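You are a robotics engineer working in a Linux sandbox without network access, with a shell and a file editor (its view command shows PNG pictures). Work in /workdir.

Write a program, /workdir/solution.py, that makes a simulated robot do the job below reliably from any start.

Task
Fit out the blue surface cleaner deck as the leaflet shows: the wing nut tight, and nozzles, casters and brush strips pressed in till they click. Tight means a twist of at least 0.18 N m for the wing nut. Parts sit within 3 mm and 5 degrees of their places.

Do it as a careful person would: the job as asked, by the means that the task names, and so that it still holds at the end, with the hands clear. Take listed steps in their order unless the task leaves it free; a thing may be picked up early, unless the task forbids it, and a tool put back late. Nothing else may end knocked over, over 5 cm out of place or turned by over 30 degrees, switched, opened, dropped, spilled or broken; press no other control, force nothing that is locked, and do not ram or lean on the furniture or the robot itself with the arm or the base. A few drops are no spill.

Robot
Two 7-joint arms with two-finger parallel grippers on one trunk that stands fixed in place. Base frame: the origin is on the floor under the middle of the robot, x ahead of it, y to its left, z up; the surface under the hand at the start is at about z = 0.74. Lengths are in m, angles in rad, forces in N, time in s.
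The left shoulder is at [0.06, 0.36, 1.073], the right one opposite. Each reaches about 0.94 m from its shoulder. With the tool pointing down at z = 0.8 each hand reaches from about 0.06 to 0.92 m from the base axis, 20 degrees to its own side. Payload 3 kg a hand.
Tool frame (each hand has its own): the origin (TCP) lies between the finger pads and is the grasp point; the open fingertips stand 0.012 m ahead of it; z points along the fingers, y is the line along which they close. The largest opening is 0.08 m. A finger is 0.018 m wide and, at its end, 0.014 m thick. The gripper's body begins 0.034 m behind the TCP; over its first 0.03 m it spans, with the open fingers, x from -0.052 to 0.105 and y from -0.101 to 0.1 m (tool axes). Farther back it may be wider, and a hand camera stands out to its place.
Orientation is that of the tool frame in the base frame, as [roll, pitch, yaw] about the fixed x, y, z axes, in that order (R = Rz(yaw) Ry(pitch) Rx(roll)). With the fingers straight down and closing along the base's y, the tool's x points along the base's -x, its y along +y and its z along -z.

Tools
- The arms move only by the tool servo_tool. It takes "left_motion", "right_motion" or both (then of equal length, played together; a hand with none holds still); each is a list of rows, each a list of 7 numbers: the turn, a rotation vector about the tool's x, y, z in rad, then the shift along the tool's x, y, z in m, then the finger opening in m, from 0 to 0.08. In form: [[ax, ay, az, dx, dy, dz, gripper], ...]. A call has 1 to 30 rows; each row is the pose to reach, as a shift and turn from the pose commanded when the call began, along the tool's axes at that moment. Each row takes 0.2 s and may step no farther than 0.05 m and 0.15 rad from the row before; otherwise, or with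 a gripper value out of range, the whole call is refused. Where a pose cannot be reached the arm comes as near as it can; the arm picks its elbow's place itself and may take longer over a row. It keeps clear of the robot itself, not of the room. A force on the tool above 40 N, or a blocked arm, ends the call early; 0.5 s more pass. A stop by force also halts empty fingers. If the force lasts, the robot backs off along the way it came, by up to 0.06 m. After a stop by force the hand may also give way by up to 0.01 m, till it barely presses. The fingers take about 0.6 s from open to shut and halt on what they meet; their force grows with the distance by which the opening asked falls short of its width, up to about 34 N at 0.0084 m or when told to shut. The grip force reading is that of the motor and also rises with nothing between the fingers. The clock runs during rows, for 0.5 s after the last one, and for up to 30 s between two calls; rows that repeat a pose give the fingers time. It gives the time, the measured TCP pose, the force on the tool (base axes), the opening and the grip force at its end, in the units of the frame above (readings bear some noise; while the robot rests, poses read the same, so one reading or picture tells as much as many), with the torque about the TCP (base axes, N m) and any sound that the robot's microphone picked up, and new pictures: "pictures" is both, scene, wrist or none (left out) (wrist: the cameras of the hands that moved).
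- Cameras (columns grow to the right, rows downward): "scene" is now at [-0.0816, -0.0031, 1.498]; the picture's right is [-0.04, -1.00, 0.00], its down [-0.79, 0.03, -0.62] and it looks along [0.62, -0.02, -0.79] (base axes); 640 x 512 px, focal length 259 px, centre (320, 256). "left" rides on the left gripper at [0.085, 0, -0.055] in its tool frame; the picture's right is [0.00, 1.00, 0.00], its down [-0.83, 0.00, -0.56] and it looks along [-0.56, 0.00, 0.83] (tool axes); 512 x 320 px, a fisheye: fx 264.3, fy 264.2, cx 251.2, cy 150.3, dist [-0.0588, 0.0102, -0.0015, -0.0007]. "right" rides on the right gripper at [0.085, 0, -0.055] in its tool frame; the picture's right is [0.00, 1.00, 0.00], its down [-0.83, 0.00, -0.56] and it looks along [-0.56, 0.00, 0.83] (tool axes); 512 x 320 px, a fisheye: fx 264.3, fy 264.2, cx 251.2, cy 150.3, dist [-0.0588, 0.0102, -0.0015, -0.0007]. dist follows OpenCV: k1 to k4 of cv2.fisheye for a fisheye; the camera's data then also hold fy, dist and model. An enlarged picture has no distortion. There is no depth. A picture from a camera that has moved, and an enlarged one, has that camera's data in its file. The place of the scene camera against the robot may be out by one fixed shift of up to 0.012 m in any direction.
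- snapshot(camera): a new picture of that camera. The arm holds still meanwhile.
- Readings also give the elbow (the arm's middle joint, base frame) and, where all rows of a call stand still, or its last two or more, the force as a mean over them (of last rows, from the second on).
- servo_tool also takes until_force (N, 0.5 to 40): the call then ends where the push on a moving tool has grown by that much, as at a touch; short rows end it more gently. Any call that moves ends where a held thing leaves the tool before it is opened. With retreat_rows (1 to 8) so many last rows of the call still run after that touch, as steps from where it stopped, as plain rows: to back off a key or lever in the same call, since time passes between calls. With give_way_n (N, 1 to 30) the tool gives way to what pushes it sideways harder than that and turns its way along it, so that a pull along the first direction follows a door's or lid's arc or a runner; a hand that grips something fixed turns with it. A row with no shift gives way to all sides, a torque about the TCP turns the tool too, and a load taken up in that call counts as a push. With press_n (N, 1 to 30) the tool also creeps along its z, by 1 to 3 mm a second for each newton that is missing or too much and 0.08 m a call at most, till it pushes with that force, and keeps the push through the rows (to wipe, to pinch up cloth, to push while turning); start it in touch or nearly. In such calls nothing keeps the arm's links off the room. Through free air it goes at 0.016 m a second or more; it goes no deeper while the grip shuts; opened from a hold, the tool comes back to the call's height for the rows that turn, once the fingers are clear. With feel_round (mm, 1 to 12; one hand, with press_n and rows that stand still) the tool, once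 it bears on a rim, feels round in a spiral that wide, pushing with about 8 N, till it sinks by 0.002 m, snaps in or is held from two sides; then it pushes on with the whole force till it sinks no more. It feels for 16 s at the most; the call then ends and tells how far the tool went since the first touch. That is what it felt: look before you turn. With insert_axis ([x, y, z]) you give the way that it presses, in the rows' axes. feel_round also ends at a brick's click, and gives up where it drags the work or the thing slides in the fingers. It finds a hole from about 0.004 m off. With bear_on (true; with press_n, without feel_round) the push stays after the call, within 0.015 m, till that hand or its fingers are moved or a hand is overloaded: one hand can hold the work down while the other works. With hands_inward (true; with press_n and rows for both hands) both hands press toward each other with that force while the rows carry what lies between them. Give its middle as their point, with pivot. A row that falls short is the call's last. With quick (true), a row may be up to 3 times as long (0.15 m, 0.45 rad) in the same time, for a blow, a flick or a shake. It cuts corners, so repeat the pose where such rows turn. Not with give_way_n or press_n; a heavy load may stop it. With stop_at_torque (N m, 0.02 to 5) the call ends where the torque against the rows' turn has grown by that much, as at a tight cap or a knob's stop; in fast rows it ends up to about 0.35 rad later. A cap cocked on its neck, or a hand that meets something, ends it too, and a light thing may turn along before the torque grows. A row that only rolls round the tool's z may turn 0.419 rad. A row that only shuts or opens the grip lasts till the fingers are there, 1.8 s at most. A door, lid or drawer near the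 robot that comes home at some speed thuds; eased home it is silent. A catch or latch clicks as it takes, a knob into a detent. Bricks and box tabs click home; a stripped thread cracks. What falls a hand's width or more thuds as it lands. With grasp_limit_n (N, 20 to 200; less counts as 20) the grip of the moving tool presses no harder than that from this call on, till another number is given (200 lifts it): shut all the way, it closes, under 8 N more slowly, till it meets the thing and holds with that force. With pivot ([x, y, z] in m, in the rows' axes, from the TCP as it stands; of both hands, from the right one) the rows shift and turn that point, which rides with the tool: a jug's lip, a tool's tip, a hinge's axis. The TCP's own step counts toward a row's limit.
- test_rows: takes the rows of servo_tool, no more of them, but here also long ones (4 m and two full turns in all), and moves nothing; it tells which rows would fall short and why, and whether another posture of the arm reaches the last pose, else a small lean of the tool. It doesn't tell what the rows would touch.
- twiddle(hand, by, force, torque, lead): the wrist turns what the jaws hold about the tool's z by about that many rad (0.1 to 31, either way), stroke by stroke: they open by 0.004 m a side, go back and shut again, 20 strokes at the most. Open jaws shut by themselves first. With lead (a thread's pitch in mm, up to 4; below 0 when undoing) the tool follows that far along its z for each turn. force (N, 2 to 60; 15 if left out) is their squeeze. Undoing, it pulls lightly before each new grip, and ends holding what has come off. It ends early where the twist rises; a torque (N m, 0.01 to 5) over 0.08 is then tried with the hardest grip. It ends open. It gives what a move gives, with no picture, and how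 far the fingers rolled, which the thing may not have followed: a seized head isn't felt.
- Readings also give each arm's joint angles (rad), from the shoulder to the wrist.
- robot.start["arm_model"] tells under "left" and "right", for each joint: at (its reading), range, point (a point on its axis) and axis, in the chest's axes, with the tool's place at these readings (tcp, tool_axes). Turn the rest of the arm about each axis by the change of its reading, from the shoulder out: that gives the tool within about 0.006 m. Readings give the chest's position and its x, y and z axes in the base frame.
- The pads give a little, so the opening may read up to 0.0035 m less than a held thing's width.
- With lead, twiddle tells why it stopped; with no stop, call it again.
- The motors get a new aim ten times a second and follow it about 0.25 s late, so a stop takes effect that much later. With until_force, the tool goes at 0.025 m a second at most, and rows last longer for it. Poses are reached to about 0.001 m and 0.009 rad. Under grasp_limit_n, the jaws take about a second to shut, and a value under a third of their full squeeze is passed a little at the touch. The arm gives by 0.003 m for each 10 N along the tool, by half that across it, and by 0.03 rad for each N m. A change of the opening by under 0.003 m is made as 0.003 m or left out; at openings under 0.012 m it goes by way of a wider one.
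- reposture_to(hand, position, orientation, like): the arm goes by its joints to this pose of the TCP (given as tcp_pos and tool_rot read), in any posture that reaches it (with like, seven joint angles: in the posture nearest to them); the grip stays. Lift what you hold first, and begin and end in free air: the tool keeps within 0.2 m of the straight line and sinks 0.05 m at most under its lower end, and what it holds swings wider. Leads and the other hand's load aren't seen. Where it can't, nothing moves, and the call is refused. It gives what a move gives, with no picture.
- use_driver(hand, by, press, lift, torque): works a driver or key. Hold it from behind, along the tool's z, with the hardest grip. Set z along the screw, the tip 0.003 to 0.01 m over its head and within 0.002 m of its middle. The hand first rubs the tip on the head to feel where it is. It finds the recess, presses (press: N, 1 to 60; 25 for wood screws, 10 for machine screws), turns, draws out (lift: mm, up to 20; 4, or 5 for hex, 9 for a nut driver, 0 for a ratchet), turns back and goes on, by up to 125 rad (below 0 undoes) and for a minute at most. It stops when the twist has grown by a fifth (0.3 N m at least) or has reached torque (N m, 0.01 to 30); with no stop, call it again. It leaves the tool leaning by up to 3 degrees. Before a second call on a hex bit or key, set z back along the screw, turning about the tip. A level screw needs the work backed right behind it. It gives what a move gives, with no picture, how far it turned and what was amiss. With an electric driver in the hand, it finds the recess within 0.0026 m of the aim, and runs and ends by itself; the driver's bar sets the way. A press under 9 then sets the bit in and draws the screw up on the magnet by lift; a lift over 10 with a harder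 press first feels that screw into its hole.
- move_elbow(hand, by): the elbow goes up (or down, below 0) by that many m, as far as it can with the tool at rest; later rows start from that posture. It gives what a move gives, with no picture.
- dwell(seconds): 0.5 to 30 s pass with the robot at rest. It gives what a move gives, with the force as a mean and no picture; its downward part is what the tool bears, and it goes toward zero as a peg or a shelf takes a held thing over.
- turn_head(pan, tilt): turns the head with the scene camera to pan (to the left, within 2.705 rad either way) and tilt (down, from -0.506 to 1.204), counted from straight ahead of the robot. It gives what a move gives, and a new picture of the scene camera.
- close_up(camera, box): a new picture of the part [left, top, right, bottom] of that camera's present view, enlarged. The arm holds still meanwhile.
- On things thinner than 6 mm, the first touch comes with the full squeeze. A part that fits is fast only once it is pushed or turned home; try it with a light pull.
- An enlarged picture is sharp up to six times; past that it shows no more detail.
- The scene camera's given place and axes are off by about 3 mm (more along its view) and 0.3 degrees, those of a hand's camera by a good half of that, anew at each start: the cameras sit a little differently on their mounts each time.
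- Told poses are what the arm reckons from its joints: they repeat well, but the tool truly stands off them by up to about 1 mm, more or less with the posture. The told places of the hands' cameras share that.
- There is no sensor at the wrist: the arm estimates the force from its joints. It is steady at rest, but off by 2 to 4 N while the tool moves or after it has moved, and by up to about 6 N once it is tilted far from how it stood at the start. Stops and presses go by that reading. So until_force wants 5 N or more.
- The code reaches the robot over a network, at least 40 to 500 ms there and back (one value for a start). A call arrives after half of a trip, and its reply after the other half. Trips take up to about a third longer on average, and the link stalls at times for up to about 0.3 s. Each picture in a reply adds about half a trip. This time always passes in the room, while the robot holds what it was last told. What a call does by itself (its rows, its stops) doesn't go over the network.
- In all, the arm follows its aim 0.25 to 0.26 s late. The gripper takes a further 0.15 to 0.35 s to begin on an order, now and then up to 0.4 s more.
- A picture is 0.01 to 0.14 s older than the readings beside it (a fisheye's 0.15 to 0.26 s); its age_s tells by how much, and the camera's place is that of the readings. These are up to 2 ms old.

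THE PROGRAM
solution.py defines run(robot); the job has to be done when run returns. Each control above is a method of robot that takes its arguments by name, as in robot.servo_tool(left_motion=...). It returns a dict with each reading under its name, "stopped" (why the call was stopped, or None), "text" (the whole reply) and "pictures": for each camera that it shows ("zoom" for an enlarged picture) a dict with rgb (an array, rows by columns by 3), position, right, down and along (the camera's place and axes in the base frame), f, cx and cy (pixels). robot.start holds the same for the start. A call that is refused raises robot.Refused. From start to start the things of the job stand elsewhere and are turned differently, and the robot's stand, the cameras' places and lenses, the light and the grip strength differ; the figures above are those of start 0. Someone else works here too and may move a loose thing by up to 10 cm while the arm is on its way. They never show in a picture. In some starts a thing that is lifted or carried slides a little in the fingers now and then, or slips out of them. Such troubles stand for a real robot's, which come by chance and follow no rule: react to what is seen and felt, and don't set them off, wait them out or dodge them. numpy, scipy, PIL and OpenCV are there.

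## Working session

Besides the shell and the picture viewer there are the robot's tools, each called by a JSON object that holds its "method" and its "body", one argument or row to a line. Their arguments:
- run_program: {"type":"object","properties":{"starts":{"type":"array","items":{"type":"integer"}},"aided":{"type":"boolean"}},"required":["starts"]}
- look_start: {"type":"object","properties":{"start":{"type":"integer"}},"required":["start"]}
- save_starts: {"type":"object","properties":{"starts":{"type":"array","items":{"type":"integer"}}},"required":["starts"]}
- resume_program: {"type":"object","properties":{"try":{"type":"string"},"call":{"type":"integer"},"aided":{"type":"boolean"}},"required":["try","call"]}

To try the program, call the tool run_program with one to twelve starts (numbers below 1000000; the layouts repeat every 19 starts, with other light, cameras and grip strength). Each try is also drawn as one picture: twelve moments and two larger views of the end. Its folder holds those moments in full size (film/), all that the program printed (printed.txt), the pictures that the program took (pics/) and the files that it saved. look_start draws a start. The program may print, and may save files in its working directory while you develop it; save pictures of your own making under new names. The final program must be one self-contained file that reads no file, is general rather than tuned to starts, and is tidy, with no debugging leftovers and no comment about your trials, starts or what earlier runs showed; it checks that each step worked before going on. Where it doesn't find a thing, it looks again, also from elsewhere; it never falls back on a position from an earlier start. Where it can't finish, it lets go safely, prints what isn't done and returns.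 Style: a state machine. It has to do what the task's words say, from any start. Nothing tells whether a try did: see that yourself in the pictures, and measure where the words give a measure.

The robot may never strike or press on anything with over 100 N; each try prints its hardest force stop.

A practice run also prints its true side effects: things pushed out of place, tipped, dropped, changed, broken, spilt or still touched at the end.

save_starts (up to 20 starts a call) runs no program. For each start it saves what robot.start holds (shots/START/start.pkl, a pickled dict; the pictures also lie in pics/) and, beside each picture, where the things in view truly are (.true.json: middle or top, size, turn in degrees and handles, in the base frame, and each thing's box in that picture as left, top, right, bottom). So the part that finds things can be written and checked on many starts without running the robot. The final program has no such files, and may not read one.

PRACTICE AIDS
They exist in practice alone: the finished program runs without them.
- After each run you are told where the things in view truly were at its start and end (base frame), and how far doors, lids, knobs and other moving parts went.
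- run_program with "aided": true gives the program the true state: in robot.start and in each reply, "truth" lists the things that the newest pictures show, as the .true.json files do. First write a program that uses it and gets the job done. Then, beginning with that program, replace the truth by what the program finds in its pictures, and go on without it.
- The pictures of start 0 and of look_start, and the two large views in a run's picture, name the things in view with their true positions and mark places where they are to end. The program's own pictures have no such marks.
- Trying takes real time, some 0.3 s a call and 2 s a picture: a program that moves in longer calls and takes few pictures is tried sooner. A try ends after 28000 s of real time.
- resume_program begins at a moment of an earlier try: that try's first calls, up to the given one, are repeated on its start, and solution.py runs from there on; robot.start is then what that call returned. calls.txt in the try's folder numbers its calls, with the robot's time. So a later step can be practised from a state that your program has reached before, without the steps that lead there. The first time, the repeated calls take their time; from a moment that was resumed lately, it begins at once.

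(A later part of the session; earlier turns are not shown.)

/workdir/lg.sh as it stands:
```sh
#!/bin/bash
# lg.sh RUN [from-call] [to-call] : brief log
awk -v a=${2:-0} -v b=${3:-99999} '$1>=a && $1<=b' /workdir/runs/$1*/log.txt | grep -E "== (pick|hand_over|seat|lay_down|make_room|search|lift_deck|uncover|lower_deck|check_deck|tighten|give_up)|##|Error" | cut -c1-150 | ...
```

```bash
cd /workdir; cat dev/p9_job.py
```

```text
# ---------------------------------------------------------------- the job

PITCH, NUT_TRAVEL = 1 * MM, 6.8 * MM
DECK_LIFT = 0.045
MOST_SETBACKS = 14


class Step:
    """One part to fit: its seat and its mate in the frame of the thing that takes it.

    It fits again after a turn by period; entry is the height over the seat at which it meets its mate.
    """

    def __init__(self, kind, host, seat, period, entry, mate, mate_pose):
        self.kind, self.host, self.seat, self.period = kind, host, seat, period
        self.entry, self.mate, self.mate_pose = entry * MM, mate, mate_pose
        self.clicks, self.thing = kind in ("nozzle", "caster", "strip"), None


def leaflet_steps(deck):
    """The steps in the leaflet's order; of like parts, those that sit far from the robot come first."""
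    far_first = lambda turns, point: sorted(turns, key=lambda pose: -carry(deck @ pose, point)[0])
    steps = [Step(kind, "deck", shift(z=height * MM), period, 89 - height, "spindle", np.eye(4))
             for kind, height, period in (("bearing", 52, 15), ("bar", 61, 180), ("nut", 77, 15))]
    for end in (shift(0.092), shift(-0.092)):
        steps.append(Step("nozzle", "bar", raised(end, 0.018), 15, 13, "bar end", end))
    for lug in far_first(LUGS, X):
        socket = shift(*carry(lug, X * SOCKET_RADIUS * MM))
        steps.append(Step("caster", "deck", raised(socket, SOCKET_TOP * MM), 360, 18, "socket", socket))
    for quarter in far_first(symmetric_turns(90), X):
        steps.append(Step("strip", "deck", raised(quarter, 0.069), 360, 11, "groove", np.eye(4)))
    return steps


class Job:
    """The state machine.  Each state is a method that does its work, checks it and returns the next state."""

    def __init__(self, robot):
        self.rig = Rig(robot)
        self.bench = Bench(self.rig)
        self.pilot = Pilot(self.rig, self.bench)
        self.steps, self.step, self.setbacks = [], None, 0
        self.thing, self.visit, self.handover, self.aside = None, None, None, False
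        self.sought, self.viewpoints, self.hints_left = None, [], 0
        self.lay, self.clicks, self.deck_astray = None, 0, False

    def run(self, state=None):
        state = state or self.prepare
        while state:
            try:
                state = state()
            except (Setback, self.rig.robot.Refused) as trouble:
                print(f"{state.__name__}: {trouble}")
                self.setbacks += 1
                state = self.recover
            if self.setbacks > MOST_SETBACKS and state not in (self.tick_off, self.next_step, self.finish, None):
                state = self.give_up

    # ------------------------------------------------------------ helpers

    @property
    def hand(self):
        """The hand that holds a part."""
        return next((hand for hand in self.rig.loads if hand != self.bench.holder), None)

    def host(self, step):
        return self.bench.deck if step.host == "deck" else next(s.thing for s in self.steps if s.kind == step.host)

    @property
    def seat_pose(self):
        return self.host(self.step).pose @ self.step.seat

    def planner(self, thing, *but):
        step, held = self.step, thing not in self.bench.things
        seats = [self.seat_pose @ spin for spin in symmetric_turns(step.period)]
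        return Planner(self.pilot, self.bench.room(thing, *but), thing.kind, seats, step.entry + 0.018, held)

    def plan_search(self, kind=None, first=()):
        """Lists what to look at, and from where: these first, then all the bench, then under the deck.

        With no eye given, a point is looked at from all sides, for a part of that kind that lies anyhow.
        """
        deck = self.bench.middle
        self.sought, self.viewpoints, self.hints_left = kind, list(first), 4
        for ahead, aside in ((-0.13, -0.3), (0.17, -0.3), (-0.12, 0.12), (0.05, 0.36), (0.12, 0.05), (0.03, -0.42)):
            point = deck + [ahead, aside, 0]
            self.viewpoints.append((point, point + 0.42 * Z))
        for angle in np.array([180, -90, 90, -20, 20]) * DEG:
            out, up = (0.34, 0.14) if abs(angle) > 1 else (0.25, 0.27)
            self.viewpoints.append((deck + 0.12 * heading(angle), deck + out * heading(angle) + up * Z))
        self.viewpoints += [(deck + aside * Y, None) for aside in (0, -0.3, 0.3) if kind]

    def miss(self, thing, plainly=False):
        """Drops what is known of a part, and plans to look for it from where it was last."""
        point = thing.centre * [1, 1, 0] + (TABLE + 0.02) * Z
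        first = [(point, None), (point, point + 0.31 * Z)]
        self.bench.forget(thing)
        self.plan_search(thing.kind, first[::-1] if plainly else first)

    def look_on(self):
        bench = self.bench
        bench.hints = [hint for hint in bench.hints if all(norm(hint - thing.cloud()).min() > 0.02 for thing in bench.loose())]
        point, eye = self.viewpoints[0]
        if eye is None:
            return self.hunt(self.sought, self.viewpoints.pop(0)[0])
        low = eye[2] < TABLE + 0.28
        if low and bench.hints and self.hints_left:
            self.hints_left -= 1
            point = bench.hints.pop(0)
            eye = point + 0.3 * Z + 0.1 * unit((point - bench.middle) * [1, 1, 0])
        else:
            self.viewpoints.pop(0)
        hand = self.pilot.aim(point, eye)
        if hand:
            bench.notice(hand)
            if low and not bench.every("bearing"):
                bench.peer(hand, point, "bearing")

    def views_round(self, point, radius, height, *but):
        views = []
        for aside in (0.12 * Y, -0.12 * X, -0.12 * Y):
            hand = self.pilot.aim(point, point + aside + height * Z)
            views += [self.bench.view(hand, point, radius, *but)] if hand else []
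        return views

    def hunt(self, kind, point):
        """Looks round that point for a part that may lie anyhow: first widely, then closely."""
        fit = self.bench.stray(kind, self.views_round(point, 0.2, 0.3))
        if fit and fit.merit > 0.15:
            point = carry(fit.pose, SHAPES[kind].centre)
            closer = self.bench.stray(kind, self.views_round(point, SHAPES[kind].radius + 0.025, 0.27))
            fit = closer if closer and closer.merit > fit.merit - 0.15 else fit
            if fit.merit > 0.33:
                self.bench.add(kind, fit.pose)

    def candidates(self):
        """The parts that would do for the step; one that has fallen on the deck goes first."""
        things = self.bench.loose(self.step.kind)
        fallen = [thing for thing in things if thing.centre[2] > TABLE + 0.04 and norm(thing.centre - self.bench.middle) < 0.2]
        return fallen if fallen and self.setbacks < MOST_SETBACKS / 2 else things

    def is_home(self, thing):
        """Whether a part that was lost from sight sits in its place, and has clicked if it should."""
        anchor = thing.shape.centre * (thing.kind == "strip")
        return (norm(carry(thing.pose, anchor) - carry(self.seat_pose, anchor)) < 2.5 * MM and thing.pose[2, 2] > 0.997
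                and thing.kind != "nut" and (self.rig.clicks > self.clicks or not self.step.clicks))

    def is_trapped(self, thing):
        """Whether a part lies so far under the deck that no hand gets it."""
        if self.bench.overhang(thing.cloud()) < 0:
            return False
        planner = self.planner(thing, *self.bench.loose())
        return not (planner.picks(thing.pose) or planner.tight_picks(thing.pose))

    def best_of(self, things, find):
        """Plans the easiest pick of any of these things; tells whether there is one."""
        options = [(pick, thing) for thing in things for pick in find(self.planner(thing), thing.pose)]
        if options:
            self.visit, self.thing = min(options, key=lambda option: option[0].cost)
        return bool(options)

    def take(self, hand, thing, grip):
        """Shuts the fingers, and checks by their width that they hold the thing."""
        self.rig.stay(hand, opening=0)
        if not -5 * MM < self.rig.width(hand) - grip.width < 3 * MM:
            return False
        self.bench.forget(thing)
        grip = grip.moved_to(inverse(thing.pose) @ self.rig.tool(hand))
        self.rig.loads[hand] = Load(thing, grip.leaning(0) if grip.lean else grip, self.rig.width(hand))
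        return True

    def grasp(self, thing, visit, tool):
        """From the visit's hover, takes the thing with the tool at that pose."""
        rig, hand = self.rig, visit.hand
        self.pilot.failed.append((hand, visit.hover))
        rig.glide(hand, backed(tool, 0.05), backed(tool, 0.022), opening=visit.opening, rest=3)
        if rig.glide(hand, tool, until_force=10) > 2.5 * MM or not self.take(hand, thing, visit.grip):
            self.let_go(hand, visit.opening, HOVER)
            raise Setback(f"the fingers did not get hold of the {thing.kind}")
        self.pilot.failed.pop()

    def let_go(self, hand, opening, back=0.045):
        """Opens the fingers and draws the hand back along them."""
        rig = self.rig
        if hand in rig.loads:
            pose, thing = rig.load_pose(hand), rig.loads.pop(hand).thing
            if all(load.thing is not thing for load in rig.loads.values()):
                thing.pose = pose
                self.bench.things.append(thing)
        rig.stay(hand, opening=opening)
        rig.glide(hand, backed(rig.tool(hand), 0.015), backed(rig.tool(hand), back), step=0.02)

    def take_deck(self, hands):
        """Takes the deck by its spindle, with the first of these hands that can, and lifts it off what it rests on."""
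        deck = self.bench.deck
        planner = self.planner(deck)
        visits = planner.picks(deck.pose) or planner.tight_picks(deck.pose)
        if not visits:
            raise Setback("no hand gets at the spindle")
        visit = min(visits, key=lambda visit: visit.cost + 3 * hands.index(visit.hand))
        self.pilot.travel(visit.hand, visit.hover, visit.joints)
        self.grasp(deck, visit, visit.tool)
        self.deck_astray = True
        self.rig.glide(visit.hand, raised(self.rig.tool(visit.hand), DECK_LIFT), step=0.006, until_force=35)
        return visit.hand

    def strip_view(self, hand, *but):
        """A view of a strip in the hand, from the fingers to its end on the camera's side."""
        end = carry(self.rig.load_pose(hand), strip_end(self.rig.loads[hand].grip))
        return self.bench.view(hand, 0.6 * end + 0.4 * self.rig.tool(hand)[:3, 3], 0.06, *but)

    def measure_load(self, hand, eyes=None):
        """Finds how the part sits between the pads; tells how far it has slid."""
        load, tool, before = self.rig.loads[hand], self.rig.tool(hand), self.rig.load_pose(hand)
        shape = load.thing.shape
        views = [self.bench.view(eye, carry(before, shape.centre), min(shape.radius, 0.09) + 0.012)
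                 if load.thing.kind != "strip" or eye != hand else self.strip_view(hand) for eye in eyes or [hand]]
        fit = close_looks(load.thing.kind).in_grip(views, tool, inverse(load.grip.pose))
        if fit.score < 0.25:
            self.aside = True
            raise Setback(f"the {load.thing.kind} does not show as it should in the {hand} hand")
        load.grip = load.grip.moved_to(inverse(fit.pose) @ tool)
        distance, angle = gap_between(before @ shift(*shape.centre), fit.pose @ shift(*shape.centre))
        return distance > 4 * MM or angle > 8 * DEG

    def sight_seat(self, hand, seat):
        """The seat as it shows from the hand that hovers over it."""
        step, host = self.step, self.host(self.step)
        mate, shape = host.pose @ step.mate_pose, SHAPES[step.mate]
        if step.kind == "strip":
            fit = Fit(shape, mate, [self.strip_view(hand, host)], [0.002, 0.002, 0.02, 3 * MM, 3 * MM, 0.3 * MM], (3, 2, 1, 0.7))
            change = fit.pose @ inverse(mate) @ seat
            return shift(*change[:2, 3], seat[2, 3]) @ turn(Z, yaw_of(change)) if fit.score > 0.2 else seat
        point = carry(seat, SHAPES[step.kind].centre * [1, 1, 0])
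        view = self.bench.view(hand, point + 0.012 * Z, 0.04, host)
        fit = Fit(shape, mate, [view], [0.002, 0.002, 0.005, 3 * MM, 3 * MM, 0.3 * MM], (4, 2, 1, 0.7))
        if fit.score < 0.35 or sum(match.shown for match in fit.matches) < 60:
            return seat
        change = shift(*(carry(fit.pose @ inverse(mate), point) - point) * [1, 1, 0])
        if step.kind == "bearing":
            host.pose = change @ host.pose
        return change @ seat

    def height_over(self, hand, seat):
        centre = SHAPES[self.step.kind].centre
        return (carry(self.rig.load_pose(hand), centre) - carry(seat, centre))[2]

    def press(self, hand, force, **options):
        down = self.rig.tool(hand)[:3, :3].T @ -Z
        self.rig.stay(hand, 6, press_n=force, insert_axis=down.tolist(), **options)

    def lead_in(self, hand, seat):
        """Puts a strip into the groove with one end first, draws that end up to its rib, and brings the rest down."""
        grip = self.rig.loads[hand].grip
        centre, end, side = seat[:3, 3], carry(seat, strip_end(grip) * [1, 1, 0]), np.sign(strip_end(grip)[1])
        poses = [turn_about(centre, side * along / STRIP_RADIUS * Z) @ turn_about(end, side * lean * DEG * unit(centre - end))
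                 @ seat @ grip.pose for along, lean in ((-3, 5.5), (0.6, 5.5), (0.8, 0))]
        self.rig.glide(hand, raised(poses[0], 0.015), step=0.01, rest=2)
        self.rig.glide(hand, *(raised(pose, 3 * MM) for pose in poses), step=0.002, until_force=15)

    def insert(self, hand, seat):
        """Lowers the part onto its mate and presses it home; tells whether it got there."""
        rig, step, grip, clicks = self.rig, self.step, self.rig.loads[hand].grip, self.rig.clicks
        low = {"nut": NUT_TRAVEL + 2 * MM, "caster": 5 * MM, "nozzle": 6 * MM, "strip": 4.5 * MM}.get(step.kind, 2 * MM)
        if step.kind == "strip":
            self.lead_in(hand, seat)
        else:
            rig.glide(hand, raised(seat, step.entry + 4 * MM) @ grip.pose, step=0.01, rest=2)
        for _ in range(3):
            height = self.height_over(hand, seat)
            rig.glide(hand, raised(rig.tool(hand), -height - 2 * MM), step=0.003, until_force=7)
            if self.height_over(hand, seat) > low:
                self.press(hand, 9)
            if self.height_over(hand, seat) < low or step.kind == "strip":
                break
            self.press(hand, 10, feel_round=4)
        if self.height_over(hand, seat) > low:
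            return False
        for force in (14, 19, 24, 30) if step.clicks else (8,):
            self.press(hand, force)
            if rig.clicks > clicks:
                return self.height_over(hand, seat) < 4 * MM
        return not step.clicks

    def sits(self, hand, thing):
        """Whether a close look shows a fitted part in its place."""
        view = self.bench.view(hand, thing.centre, min(thing.shape.radius, 0.1) + 0.015, thing)
< truncated lines 290-327 >
...self.bench.deck.pose)
        self.bench.notice(hand)
        self.plan_search()
        return self.survey

    def survey(self):
        """Looks over the bench until all parts are found."""
        if not (self.bench.lacks(*PARTS, "block") and self.viewpoints):
            return self.next_step
        self.look_on()
        return self.survey

    def next_step(self):
        self.step = next((step for step in self.steps if not step.thing), None)
        self.setbacks, self.pilot.failed, self.viewpoints, self.clicks = 0, [], [], self.rig.clicks
        if not self.step:
            return self.finish
        if not self.bench.loose(self.step.kind):
            self.plan_search(self.step.kind)
        return self.choose

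    def search(self):
        """Looks on until the part that is sought shows."""
        self.look_on()
        return self.search if self.viewpoints and self.bench.lacks(self.sought) else self.choose

    def choose(self):
        """Picks the part, the hand and the grip that get it to its seat most easily."""
        bench, limit = self.bench, 12
        if self.viewpoints and bench.lacks(self.sought):
            return self.search
        if bench.holder:
            return self.uncover
        for self.thing in bench.loose():
            if self.thing.kind == self.step.kind and self.is_home(self.thing):
                self.thing.pose = shift(*self.seat_pose[:3, 3]) @ turn(Z, yaw_of(self.thing.pose))
                return self.tick_off
            if not self.steps[1].thing and self.is_trapped(self.thing):
                return self.lift_deck
        self.visit, self.aside = None, False
        for thing in self.candidates():
            planner = self.planner(thing)
            pick, limit = planner.best_pick(planner.picks(thing.pose), limit)
            if pick:
                self.thing, self.visit = thing, pick
        return self.pick if self.visit else self.make_room

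    def make_room(self):
        """No part of the kind can go to its seat from where it lies: one of them, or what hems it in, is moved."""
        things, self.aside = self.candidates(), True
        if not things:
            return self.give_up
        if self.best_of(things, Planner.picks):
            return self.pick
        near = [(other, thing) for thing in things for other in self.bench.loose()
                if other is not thing and norm(other.cloud() - thing.centre).min() < 0.11]
        in_the_way = [other for other, thing in near if self.planner(thing, other).picks(thing.pose)]
        if (self.best_of(in_the_way, Planner.picks) or self.best_of(things, Planner.tight_picks)
                or self.best_of([other for other, _ in near], Planner.picks)):
            return self.pick
        self.pilot.failed = []
        self.miss(things[0])
        raise Setback(f"no hand gets at the {self.step.kind}")

    def lift_deck(self):
        """Holds the deck aside, away from a part that lies under it."""
        rig, bench = self.rig, self.bench
        hand = self.take_deck(sorted(HANDS, key=lambda hand: rig.arms[hand].side * (self.thing.centre - bench.middle)[1]))
        side = np.sign((bench.middle - self.thing.centre)[1] + 0.03 * rig.arms[hand].side)
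        rig.glide(hand, shift(y=0.24 * side) @ rig.tool(hand), step=0.008)
        return self.uncover

    def uncover(self):
        """While the deck is held aside, moves a part out from under its place."""
        under, self.aside = [thing for thing in self.bench.loose() if self.bench.overhang(thing.cloud()) > 0], True
        return self.pick if self.best_of(under, Planner.picks) or self.best_of(under, Planner.tight_picks) else self.lower_deck

    def lower_deck(self):
        """Sets the deck back in its cradle, and feels round where it comes down on the cradle's cheeks."""
        rig, bench = self.rig, self.bench
        hand = bench.holder or self.take_deck(HANDS)
        self.pilot.park(OTHER[hand])
        home = bench.cradle.pose @ rig.loads[hand].grip.pose
        rig.glide(hand, raised(home, DECK_LIFT), raised(home, 0.015), step=0.008)
        for size in (1.5, 2.5, 3.5, 4.5):
            if rig.glide(hand, raised(home, -MM), step=0.002, until_force=10) < 2.5 * MM:
                break
            level = raised(home, rig.tool(hand)[2, 3] - home[2, 3] - 1.5 * MM)
            rig.play(hand, [shift(*size * MM * reach * heading(12 * reach)) @ level @ turn(Z, size * reach * np.sin(31 * reach) / 200)
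                            for reach in np.linspace(0.1, 1, 28)] + [level] * 2)
        self.let_go(hand, 0.03, HOVER)
        return self.check_deck

    def check_deck(self):
        bench = self.bench
        bench.follow_deck(self.views_round(bench.deck.centre, 0.21, 0.34, bench.deck))
        if not bench.cradled():
            self.setbacks += 1
            return self.lower_deck
        self.deck_astray = False
        bench.deck.pose = shift(*bench.deck.pose[:2, 3], TABLE) @ turn(Z, yaw_of(bench.deck.pose))
        return self.choose

    def pick(self):
        rig, bench, thing, visit, hand = self.rig, self.bench, self.thing, self.visit, self.visit.hand
        self.pilot.travel(hand, visit.hover, visit.joints)
        if rig.opening[hand] < OPEN and bench.room().hand_room(visit.hover, OPEN) > 0:
            rig.stay(hand, opening=OPEN)
        if not bench.confirm(hand, thing):
            self.miss(thing)
            self.pilot.failed.append((hand, visit.hover))
            raise Setback(f"the {thing.kind} is not where it was")
        tool, room = thing.pose @ visit.grip.pose, bench.room(thing)
        distance, angle = gap_between(tool, visit.tool)
        tool = frame((turn(Z, yaw_of(tool @ inverse(visit.tool))) @ visit.tool)[:3, :3], [*tool[:2, 3], visit.tool[2, 3]])
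        if distance > 0.012 or angle > 12 * DEG or room.hand_room(tool, visit.opening, visit.grip.width) < -1.2 * MM:
            raise Setback(f"the {thing.kind} lies otherwise than it seemed")
        self.grasp(thing, visit, tool)
        self.lay, tool = thing.pose, rig.tool(hand)
        roofed = not bench.holder and bench.overhang(thing.cloud()) > -2 * MM
        up = 0.002 if roofed or room.hand_room(raised(tool, 0.024), rig.width(hand)) < 0 else 0.024
        rig.glide(hand, raised(tool, up), raised(backed(tool, HOVER - up), up), step=0.015)
        return self.lay_down if self.aside else self.route

    def route(self):
        """Decides what the hand that holds the part does with it."""
        load = self.rig.loads[self.hand]
        onward = self.planner(load.thing).onward(self.hand, load.grip)
        if isinstance(onward, Handover):
            self.handover = onward
            return self.hand_over
        self.visit = onward
        return self.seat if onward else self.lay_down

    def hand_over(self):
        rig, giver, taker = self.rig, self.handover.giver, self.handover.taker
        load = rig.loads[giver.hand]
        self.pilot.travel(giver.hand, giver.tool, giver.joints)
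        if rig.opening[taker.hand] < OPEN:
            rig.stay(taker.hand, opening=OPEN)
        self.pilot.travel(taker.hand, taker.hover, taker.joints)
        if self.measure_load(giver.hand, HANDS) or Planner.between_hands(load.grip, taker.grip) < -3 * MM:
            self.pilot.park(taker.hand)
            raise Setback(f"the {load.thing.kind} has slid in the fingers")
        shape, before = close_looks(load.thing.kind).shape, rig.load_pose(giver.hand)
        view = self.bench.view(taker.hand, carry(before, shape.centre), shape.radius + 0.012)
        load.thing.pose = Fit(shape, before, [view], [0.02] * 3 + [1.5 * MM] * 3, (3, 1.5, 0.7)).pose
        tool = load.thing.pose @ taker.grip.pose
        rig.glide(taker.hand, backed(tool, 0.03), opening=taker.opening, rest=3)
        if rig.glide(taker.hand, tool, until_force=10) > 2.5 * MM or not self.take(taker.hand, load.thing, taker.grip):
            self.let_go(taker.hand, taker.opening, 0.08)
            self.pilot.park(taker.hand)
            raise Setback(f"the {taker.hand} hand did not get hold of the {load.thing.kind}")
        self.let_go(giver.hand, giver.opening, 0.08)
        self.pilot.park(giver.hand)
        self.measure_load(taker.hand)
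        return self.route

    def lay_down(self):
        """Puts the load on a free spot of the bench, if it can one from which it can be fitted."""
        rig, hand = self.rig, self.hand
        load = rig.loads[hand]
        planner, spots = self.planner(load.thing), self.bench.free_spots(hand, self.lay[:3, 3])
        visits = list(itertools.islice(planner.layings(hand, load.grip, self.lay, spots), 12))
        if not visits:
            raise Setback(f"there is no room to lay the {load.thing.kind} down")
        good = (visit for visit in visits if load.thing.kind != self.step.kind
                or planner.best_pick(planner.picks(visit.part), 8)[0])
        visit = next(good, visits[0])
        self.pilot.travel(hand, visit.hover, visit.joints)
        rig.glide(hand, raised(visit.tool, 0.015))
        rig.glide(hand, raised(visit.tool, -0.001), step=0.003, until_force=6)
        self.let_go(hand, visit.opening, HOVER)
        self.miss(load.thing, plainly=True)
        self.setbacks += 1
        return self.choose

    def seat(self):
        rig, visit, hand = self.rig, self.visit, self.hand
        thing = self.thing
        self.pilot.travel(hand, visit.hover, visit.joints)
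        if self.measure_load(hand):
            raise Setback(f"the {thing.kind} has slid in the fingers")
        seat = self.sight_seat(hand, visit.part)
        if not self.insert(hand, seat):
            rig.glide(hand, raised(rig.tool(hand), self.step.entry + 0.015 - self.height_over(hand, seat)), until_force=15)
            raise Setback(f"the {thing.kind} did not go home")
        if thing.kind == "nut":
            seat = raised(seat, self.height_over(hand, seat))
        self.let_go(hand, visit.opening)
        thing.pose, thing.fitted = seat, True
        if not self.sits(hand, thing):
            self.miss(thing)
            raise Setback(f"the {thing.kind} does not show in its place")
        return self.tighten if thing.kind == "nut" else self.tick_off

    def tick_off(self):
        self.step.thing, self.thing.fitted = self.thing, True
        print(f"{self.step.kind} fitted")
        return self.next_step

    def tighten(self):
        """Turns the wing nut down in half turns until the twist rises, and tries that twist once more."""
        rig, nut = self.rig, self.thing
        planner, options = self.planner(nut), []
        for hand, half in itertools.product(HANDS, symmetric_turns(180)):
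            grip = half @ shift(z=0.0162) @ DOWN
            found = planner.posture(hand, [backed(nut.pose @ grip, HOVER), nut.pose @ grip])
            if found:
                moves = np.abs(found[1] - rig.joints(hand)).max()
                options.append((found[0] + 0.2 * moves + 3 * (rig.arms[hand].roll_room(found[1]) < 1.6), hand, grip, found[1]))
        if not options:
            return self.give_up
        _, hand, grip, joints = min(options, key=lambda option: option[0])
        self.pilot.travel(hand, backed(nut.pose @ grip, HOVER), joints)
        rig.stay(hand, opening=0.052)
        view = self.bench.view(hand, nut.centre, 0.035, nut)
        fits = [Fit(nut.shape, nut.pose @ turn(Z, k * np.pi / 6), [view], [0.005, 0.005, 0.2, 2 * MM, 2 * MM, 0.5 * MM],
                    (4, 2, 1, 0.6)) for k in range(-3, 3)]
        nut.pose = max(fits, key=lambda fit: fit.score).pose
        nut.pose = shift(*nut.pose[:3, 3]) @ turn(Z, yaw_of(nut.pose))
        rig.glide(hand, backed(nut.pose @ grip, 0.025))
        if rig.glide(hand, nut.pose @ grip, until_force=10) > 2.5 * MM:
            self.let_go(hand, 0.052)
            raise Setback("the fingers do not get round the wing nut")
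        middle = nut.pose[:3, 3]
        for _ in range(24):
            astray = (middle - rig.tool(hand)[:3, 3]) * [1, 1, 0]
            if norm(astray) > MM:
                rig.glide(hand, shift(*astray) @ rig.tool(hand))
            tight = self.stroke(hand, np.clip(rig.arms[hand].roll_room(rig.joints(hand)) - 0.8, 0.3, 4.4), 0.41, 0.5)
            if tight:
                rig.stay(hand, opening=0.022)
                tight = self.stroke(hand, 0.6, 0.08, 0.4)
            nut.pose = rig.tool(hand) @ inverse(grip)
            if tight:
                break
            rig.play(hand, [rig.tool(hand) @ turn(Z, -k * np.pi / 8) for k in range(9)], 0.052)
        self.let_go(hand, 0.052)
        nut.pose = shift(*nut.pose[:2, 3], TABLE + self.step.seat[2, 3]) @ turn(Z, yaw_of(nut.pose))
        if not (tight and self.sits(hand, nut)):
            raise Setback("the wing nut is not down and tight")
        self.sits(hand, self.steps[1].thing)
        return self.tick_off

    def recover(self):
        """Takes stock after a setback."""
        rig, bench = self.rig, self.bench
        for hand in rig.emptied():
            thing = rig.loads[hand].thing
            thing.pose = rig.load_pose(hand)
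            del rig.loads[hand]
            if thing is bench.deck:
                bench.things.append(thing)
            elif all(load.thing is not thing for load in rig.loads.values()):
                self.miss(thing)
        if not self.step:
            return self.survey if self.steps else self.find_deck
        if self.hand:
            return self.lay_down if self.aside or self.setbacks % 4 == 0 else self.route
        if self.deck_astray and not bench.holder:
            return self.check_deck
        return self.tighten if self.step.kind == "nut" and any(nut.fitted for nut in bench.every("nut")) else self.choose

    def give_up(self):
        """Puts down what the hands still hold: in good order if it can, or else on what lies below."""
        rig = self.rig
        for hand in list(rig.loads)[::-1]:
            for orderly in (True, False):
                try:
                    if hand in rig.emptied():
                        del rig.loads[hand]
                    elif hand in rig.loads and orderly:
                        self.lower_deck() if hand == self.bench.holder else self.lay_down()
                    elif hand in rig.loads:
                        rig.glide(hand, raised(rig.tool(hand), TABLE - rig.tool(hand)[2, 3]), step=0.004, until_force=8)
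                        self.let_go(hand, rig.width(hand) + 0.012, HOVER)
                except (Setback, rig.robot.Refused) as trouble:
                    print(trouble)
        return self.finish

    def finish(self):
        missing = [step.kind for step in self.steps if not step.thing] if self.steps else list(PARTS)
        print("not done: " + ", ".join(missing) if missing else "all parts are fitted")
        try:
            for hand in HANDS:
                self.pilot.park(hand)
        except (Setback, self.rig.robot.Refused) as trouble:
            print(trouble)


def run(robot):
    Job(robot).run()
```

```bash
cd /workdir; sed -n 286,330p dev/p9_job.py; cat dev/p7_plan.py
```

```text
    def sits(self, hand, thing):
        """Whether a close look shows a fitted part in its place."""
        view = self.bench.view(hand, thing.centre, min(thing.shape.radius, 0.1) + 0.015, thing)
        if thing.kind == "strip":
            return LOOKS["strip"].paint_share(thing.pose, view)[0] > 0.5
        fit = Fit(thing.shape, thing.pose, [view], [0.02, 0.02, 0.1, MM, MM, 3 * MM], (4, 2, 1))
        distance, angle = gap_between(fit.pose, thing.pose)
        if fit.score > 0.3 and distance < 3.5 * MM and thing.kind in ("bar", "nut"):
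            thing.pose = thing.pose @ turn(Z, yaw_of(inverse(thing.pose) @ fit.pose))
        return fit.score > 0.3 and distance < 3.5 * MM

    def stroke(self, hand, angle, pace, torque):
        """Takes the nut and turns it on; tells whether the twist grew by that torque."""
        tool, count = self.rig.tool(hand), int(angle / pace) + 1
        poses = [tool @ turn(Z, a) @ shift(z=PITCH * a / (2 * np.pi)) for a in np.linspace(0, angle, count + 1)]
        stopped = self.rig.play(hand, poses + poses[-1:], 0, stop_at_torque=torque)["stopped"]
        if not 10 * MM < self.rig.width(hand) < 22 * MM or (stopped and "torque" not in stopped):
            self.let_go(hand, 0.052)
            raise Setback("the fingers do not hold the wing nut by its hub")
        return bool(stopped)

    # ------------------------------------------------------------ states

    def prepare(self):
        for hand in HANDS:
            self.rig.calibrate(hand)
        return self.find_deck

    def find_deck(self):
        for hand in HANDS:
            self.pilot.park(hand)
        for pan, tilt in ((0, 0.87), (0.4, 0.8), (-0.4, 0.8), (0, 0.6)):
            if not self.bench.deck:
                self.bench.find_deck(pan, tilt)
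        if not self.bench.deck:
            return self.give_up
        hand = self.pilot.aim(self.bench.middle, self.bench.middle + 0.42 * Z - 0.02 * self.setbacks * X)
        if not hand:
            return self.give_up
        self.bench.measure_deck(hand)
        self.steps = leaflet_steps(self.bench.deck.pose)
        self.bench.notice(hand)
        self.plan_search()
        return self.survey


# ---------------------------------------------------------------- planning

HOVER = 0.06


def backed(tool, distance):
    return tool @ shift(z=-distance)


def raised(pose, height):
    return shift(z=height) @ pose


class Visit:
    """A hand at a part: its grip, its pose there, and the pose and posture from which it comes."""

    def __init__(self, hand, grip, tool, opening, hover, joints, cost):
        self.hand, self.grip, self.tool, self.opening = hand, grip, tool, opening
        self.hover, self.joints, self.cost = hover, joints, cost

    @property
    def part(self):
        return self.tool @ inverse(self.grip.pose)


class Handover:
    def __init__(self, giver, taker, cost):
        self.giver, self.taker, self.cost = giver, taker, cost


class Planner:
    """Finds how one part gets to its seat.  The seats are the poses that count as its place.

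    Plans keep some room in reserve, which may be used up once the part is held.
    """

    def __init__(self, pilot, room, kind, seats, rise, held):
        self.arms, self.failed, self.middle = pilot.rig.arms, pilot.failed, pilot.meeting_point()
        self.room, self.kind, self.seats, self.rise = room, kind, seats, rise
        self.hands = [hand for hand in HANDS if hand != pilot.bench.holder]
        self.shape, self.postures, self.settings = SHAPES[kind], {}, {}
        self.slack, self.margin = (2 * MM, 0.04) if held else (0, 0.14)
        fitting = [grip for grip in GRIPS[kind] if grip.fitting and self.straddles(grip, grip.width + 10 * MM)]
        self.fitting = sorted(fitting, key=lambda grip: grip.awkwardness)

    def easiest(self, hand, pose):
        """A few of the least strained postures at the pose, and their strains."""
        key = (hand, *np.round(pose[:3].ravel(), 4) + 0.0)
        if key not in self.postures:
            joints = self.arms[hand].postures(pose, self.margin)
            strain = self.arms[hand].strain(joints)
            best = np.argsort(strain)[:12:2]
            self.postures[key] = joints[best], strain[best]
        return self.postures[key]

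    def least_strain(self, hand, pose):
        return self.easiest(hand, pose)[1].min(initial=np.inf)

    def posture(self, hand, poses):
        """Strain and posture at the first pose, from which the arm can follow on through the others."""
        arm = self.arms[hand]
        joints, strain = self.easiest(hand, poses[-1])
        if not len(joints) or any(who == hand and alike(poses[0], pose) for who, pose in self.failed):
            return None
        good = self.room.arm_clear(arm, joints)
        for pose in poses[-2::-1]:
            joints, reached = arm.track(joints, pose, self.margin)
            good &= reached
        if not good.any():
            return None
        strain = np.where(good, np.maximum(strain, arm.strain(joints)), np.inf)
        return strain.min(), joints[strain.argmin()]

    def straddles(self, grip, opening):
        """Whether the pads, and nothing else of the hand, meet the part."""
        local = carry(inverse(grip.pose), self.shape.cloud)
        spot = carry(inverse(grip.pose), grip.spot)
        gaps = hand_gaps(local, opening, grip.width + 1.5 * MM)
        return abs(spot[0]) < 8 * MM and -6 * MM < spot[2] < 10 * MM and gaps[:3].min() > 0 and gaps[3:].min() > 3 * MM

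    def picks(self, part):
        """The ways to take the part from where it lies, best first."""
        visits, support = [], carry(part, self.shape.corners)[:, 2].min()
        for grip in GRIPS[self.kind]:
            tool = part @ grip.pose
            if tilt_of(tool) > 53 * DEG or abs(tool[2, 1]) > 0.15 or grip.lean:
                continue
            spot = carry(part, grip.spot)
            tool = turn_about(spot, rotvec_of(swing(tool[:3, 1], tool[:3, 1] * [1, 1, 0]))) @ tool
            tool = raised(tool, max(support + 1.2 * MM - carry(tool, PAD)[:, 2].min(), 0))
            grip = grip.moved_to(inverse(part) @ tool)
            for play, cost in ((16 * MM, 0), (10 * MM, 0.3), (6 * MM, 1)):
                opening = grip.width + play
                room = self.room.hand_room(tool, opening, grip.width)
                if room > 0 and self.straddles(grip, opening):
                    break
            else:
                continue
            if not all(self.room.hand_room(backed(tool, back), opening) > 0 for back in (0.015, 0.035, HOVER)):
                continue
            cost += grip.cost + (tilt_of(tool) / (45 * DEG)) ** 2
            for hand in self.hands:
                found = self.posture(hand, [backed(tool, HOVER), tool])
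                if found:
                    visits.append(Visit(hand, grip, tool, opening, backed(tool, HOVER), found[1], cost + found[0]))
        return sorted(visits, key=lambda visit: visit.cost)

    def setting(self, hand, grip, part, rise):
        """The visit that sets the part down from above at that pose, if there is room and reach."""
        tool, opening = part @ grip.pose, min(grip.width + 10 * MM, OPEN)
        key = (hand, grip.width, *np.round(tool[:3].ravel(), 4) + 0.0)
        if key not in self.settings:
            poses = [tool, raised(tool, rise / 2), raised(tool, rise), backed(tool, 0.02), backed(tool, 0.045)]
            clear = all(self.room.hand_room(pose, opening, grip.width) > -self.slack for pose in poses)
            self.settings[key] = clear and self.posture(hand, [raised(tool, rise), backed(tool, 0.045), tool])
        found = self.settings[key]
        return found and Visit(hand, grip, tool, opening, raised(tool, rise), found[1], found[0] + grip.awkwardness)

    def seating(self, hand, grip):
        """The best way to put the part in its place with this grip."""
        if not grip.fitting:
            return None
        strains = [self.least_strain(hand, seat @ grip.pose) for seat in self.seats]
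        visits = (self.setting(hand, grip, self.seats[k], self.rise) for k in np.argsort(strains) if strains[k] < np.inf)
        return next(filter(None, visits), None)

    @staticmethod
    def between_hands(giving, taking):
        """The room that two hands on one part leave each other, as one comes and the other goes."""
        room = np.inf
        for moving, still in ((taking, giving), (giving, taking)):
            cloud = carry(inverse(moving.pose) @ still.pose, hand_cloud(round(still.width / MM)))
            for back in (0, 0.012, 0.03):
                gaps = hand_gaps(cloud + back * Z, moving.width + 9 * MM, moving.width)
                room = min(room, (gaps - MARGINS).min())
                if room <= 0:
                    return room
        return room

    def meeting(self, giver, giving, taking):
        """Where in free air both arms hold the part at ease."""
        taker = OTHER[giver]
        across = unit((backed(taking.pose, 0.2) - backed(giving.pose, 0.2))[:3, 3])
        down = giving.pose[:3, 2] + taking.pose[:3, 2] + 0.01 * giving.pose[:3, 0]
        down = unit(down - across * (down @ across))
        side = self.arms[taker].side * Y
        level = frame(np.column_stack([side, -Z, np.cross(side, -Z)]) @ np.array([across, down, np.cross(across, down)]))
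        level = level @ shift(*-(giving.spot + taking.spot) / 2)
        best = None
        for roll, pitch, yaw in itertools.product((0, -25, 25), (0, -25, -50), (0, -35, 35)):
            part = shift(*self.middle) @ turn(Z, yaw * DEG) @ turn(X, roll * DEG) @ turn(Y, pitch * DEG) @ level
            give, take = part @ giving.pose, part @ taking.pose
            gives = self.posture(giver, [give, backed(give, HOVER), give])
            if not gives or (best and gives[0] >= best.cost):
                continue
            takes = self.posture(taker, [backed(take, HOVER), take])
            if not takes or (best and gives[0] + takes[0] >= best.cost):
                continue
            apart = cKDTree(link_points(self.arms[giver], gives[1])).query(link_points(self.arms[taker], takes[1]))[0]
            if apart.min() > 2.4 * LINK_RADIUS and min(self.room.hand_room(tool, OPEN) for tool in (give, take)) > 0.015:
                best = Handover(Visit(giver, giving, give, giving.width + 9 * MM, give, gives[1], 0),
                                Visit(taker, taking, take, taking.width + 12 * MM, backed(take, HOVER), takes[1], 0),
                                gives[0] + takes[0])
                if best.cost < 0.6:
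                    break
        return best

    def handover(self, hand, grip, limit=np.inf):
        """The best way to pass the part to the other hand, in a grip with which that can seat it.

        A strip that is held from its top is not passed: it is taken anew from the bench more surely.
        """
        options = []
        for taking in self.fitting if self.kind != "strip" or tilt_of(grip.pose) > 62 * DEG else ():
            if taking.awkwardness + 1.5 >= limit or (options and taking.awkwardness + 1.5 > min(options)[0]):
                break
            seating = self.seating(OTHER[hand], taking)
            room = self.between_hands(grip, taking) if seating and seating.cost + 1.5 < limit else -1
            if room > -self.slack:
                options.append((seating.cost + 1.5 + max(1 - room / (2 * MM), 0), len(options), taking))
        best = None
        for cost, _, taking in sorted(options)[:4]:
            if cost >= limit:
                break
            meeting = self.meeting(hand, grip, taking)
            if meeting and cost + meeting.cost / 2 < limit:
                best, limit = meeting, cost + meeting.cost / 2
                best.cost = limit
        return best

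    def onward(self, hand, grip, limit=np.inf):
        """What a hand that holds the part should do with it: seat it or hand it over."""
        seating = self.seating(hand, grip)
        if seating and seating.cost < limit:
            return self.handover(hand, grip, seating.cost - 1) or seating
        return self.handover(hand, grip, limit)

    def best_pick(self, picks, limit=12):
        """The pick that leads to the seat in the easiest way, with the cost of all that."""
        best = None
        for pick in picks:
            onward = pick.cost < limit and self.onward(pick.hand, pick.grip, limit - pick.cost)
            if onward:
                best, limit = pick, pick.cost + onward.cost
        return best, limit

    def tight_grip(self, part, grip, knobs):
        """The grip turned and slid by five knobs from -1 to 1 and centred on the part: its room, pose and opening."""
        cloud, spot = carry(part, self.shape.cloud), carry(part, grip.spot)
        yaw, pitch, roll = knobs[:3] * [12, 10, 8] * DEG
        rot = (turn(Z, yaw) @ part @ grip.pose @ turn(Y, pitch) @ turn(X, roll))[:3, :3]
        tool = frame(rot, spot - rot @ [7.5 * knobs[3], 0, 2.5 + 7.5 * knobs[4]] * MM)
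        tips = carry(tool, hand_corners(grip.width + 8 * MM)[0])[:, 2].min()
        tool = raised(tool, max(cloud[:, 2].min() + 1.2 * MM - tips, 0))
        local = carry(inverse(tool), cloud)
        between = local[(np.abs(local[:, 0]) < 10 * MM) & (np.abs(local[:, 2] + 11 * MM) < 24 * MM), 1]
        spot = carry(inverse(tool), spot)
        widest = grip.width + 8 * MM + 0.03 * grip.lean
        if not len(between) or np.ptp(between) > widest or abs(spot[0]) > 8 * MM or spot[2] > 10.5 * MM:
            return -1, tool, OPEN
        tool, opening = tool @ shift(y=(between.max() + between.min()) / 2), np.ptp(between) + 5 * MM
        own = hand_gaps(carry(inverse(tool), cloud), opening)[3:].min() - 2 * MM
        return min(own, *(self.room.hand_room(backed(tool, back), opening, grip.width) for back in (0, 0.02))), tool, opening

    def tight_picks(self, part):
        """Less sure ways to take a part from a tight place, those with the most room first."""
        starts, visits, chance = [], [], np.random.default_rng(0)
        for grip in GRIPS[self.kind]:
            tool = part @ grip.pose
            if tilt_of(tool) < 55 * DEG and min(self.least_strain(hand, tool) for hand in self.hands) < 9:
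                for knobs in cuboid((0,), (-0.9, 0, 0.9), (0.7,)):
                    knobs = np.append([0, 0], knobs)
                    starts.append((self.tight_grip(part, grip, knobs)[0], grip, knobs))
        for room, grip, knobs in sorted(starts, key=lambda start: -start[0])[:16]:
            for spread in np.linspace(0.8, 0.1, 60):
                trial = np.clip(knobs + spread * chance.standard_normal(5) * (chance.random(5) < 0.6), -1, 1)
                room, knobs = max((room, knobs), (self.tight_grip(part, grip, trial)[0], trial), key=lambda pair: pair[0])
            _, tool, opening = self.tight_grip(part, grip, knobs)
            if room > 0 and all(self.room.hand_room(backed(tool, back), opening) > 0 for back in (0.04, HOVER)):
                grip = Grip(inverse(part) @ tool, grip.spot, grip.width, grip.cost + 3 * abs(tool[2, 1]), False, grip.lean)
                for hand in self.hands:
                    found = self.posture(hand, [backed(tool, HOVER), tool])
                    if found:
                        cost = found[0] + grip.cost + max(8 - 2 * room / MM, 0)
                        visits.append(Visit(hand, grip, tool, opening, backed(tool, HOVER), found[1], cost))
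        return sorted(visits, key=lambda visit: visit.cost)

    def layings(self, hand, grip, lay, spots):
        """The ways to put the part down with much room round it: as it lay before, or else with the hand upright."""
        for rest, least, spot in itertools.product((lay, DOWN @ inverse(grip.pose)), (0.029, 0.012), spots):
            visits = []
            for yaw in np.arange(12) * 30 * DEG if tilt_of(rest @ grip.pose) < 66 * DEG else ():
                part = turn(Z, yaw) @ rest
                tips = carry(part @ grip.pose, hand_corners(grip.width + 10 * MM)[0])[:, 2].min()
                lowest = min(carry(part, self.shape.corners)[:, 2].min(), tips - MM)
                part = shift(*spot - [*carry(part, self.shape.centre)[:2], lowest]) @ part
                if self.room.gap(carry(part, self.shape.cloud[::5])) > least:
                    visits.append(self.setting(hand, grip, part, 0.05))
            yield from sorted(filter(None, visits), key=lambda visit: visit.cost)[:2]
```

```bash
cd /workdir; ./lg.sh 043_start16 | head -60; ls runs/043_start16 | head -50
```

```text
 87 169 == lift_deck
 98 192 == uncover
 98 193 == pick bearing right tilt 15 cost 0.1 at [0.753, -0.074, 0.755] spot [0.0, 0.0, 5.0] w 32 aside
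 106 206 ## pick: the fingers did not get hold of the bearing
 106 206 == uncover
 106 208 == pick bearing right tilt 15 cost 0.1 at [0.755, -0.074, 0.756] spot [0.0, 0.0, 5.0] w 32 aside
 111 216 ## pick: the bearing is not where it was
 111 216 == search
 127 276 == uncover
 127 276 == lower_deck
 136 299 == check_deck
 149 321 == make_room
 149 331 ## make_room: no hand gets at the bearing
 149 331 == search
 169 394 == make_room
 169 406 ## make_room: no hand gets at the bearing
 169 406 == search
 190 472 == make_room
 190 483 ## make_room: no hand gets at the bearing
 190 483 == search
 211 549 == make_room
 211 559 ## make_room: no hand gets at the bearing
 211 559 == search
 232 621 == make_room
 232 632 == pick bearing right tilt 2 cost 8.9 at [0.782, -0.013, 0.757] spot [0.0, 0.0, 5.0] w 32 aside
 234 642 ## pick: the bearing is not where it was
 234 642 == search
 256 701 == make_room
 256 712 == pick bearing right tilt 4 cost 7.7 at [0.783, -0.012, 0.757] spot [0.0, 0.0, 5.0] w 32 aside
 258 722 ## pick: the bearing is not where it was
 258 722 == search
 280 791 == make_room
 280 803 ## make_room: no hand gets at the bearing
 280 803 == search
 301 869 == make_room
 301 879 ## make_room: no hand gets at the bearing
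 301 879 == search
 322 957 == make_room
 322 971 ## make_room: no hand gets at the bearing
 322 971 == search
 343 1040 == make_room
 343 1052 == pick bearing right tilt 2 cost 8.3 at [0.781, -0.013, 0.757] spot [0.0, 0.0, 5.0] w 32 aside
 345 1063 ## pick: the bearing is not where it was
 345 1063 == search
 367 1123 == make_room
 367 1133 ## make_room: no hand gets at the bearing
 367 1133 == search
 388 1199 == make_room
 388 1209 ## make_room: no hand gets at the bearing
 388 1209 == search
 409 1271 == make_room
 409 1281 ## make_room: no hand gets at the bearing
 409 1281 == give_up
 409 1281 ## not done: bearing, bar, nut, nozzle, nozzle, caster, caster, caster, caster, strip, strip, strip, strip
calls.txt
film
film.png
log.txt
pics
printed.txt
s0000_prepare.pkl
s0004_find_deck.pkl
s0028_survey.pkl
s0034_survey.pkl
s0038_survey.pkl
s0046_survey.pkl
s0049_survey.pkl
s0052_survey.pkl
s0057_survey.pkl
s0062_survey.pkl
s0068_survey.pkl
s0075_survey.pkl
s0087_choose.pkl
s0087_lift_deck.pkl
s0087_next_step.pkl
s0087_survey.pkl
s0098_pick.pkl
s0098_uncover.pkl
s0106_choose.pkl
s0106_pick.pkl
s0106_recover.pkl
s0106_uncover.pkl
s0111_choose.pkl
s0111_recover.pkl
s0111_search.pkl
s0127_choose.pkl
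s0127_lower_deck.pkl
s0127_uncover.pkl
s0136_check_deck.pkl
s0149_choose.pkl
s0149_choose2.pkl
s0149_make_room.pkl
s0149_recover.pkl
s0149_search.pkl
s0169_choose.pkl
s0169_choose2.pkl
s0169_make_room.pkl
s0169_recover.pkl
s0169_search.pkl
s0190_choose.pkl
s0190_choose2.pkl
s0190_make_room.pkl
s0190_recover.pkl
s0190_search.pkl
```

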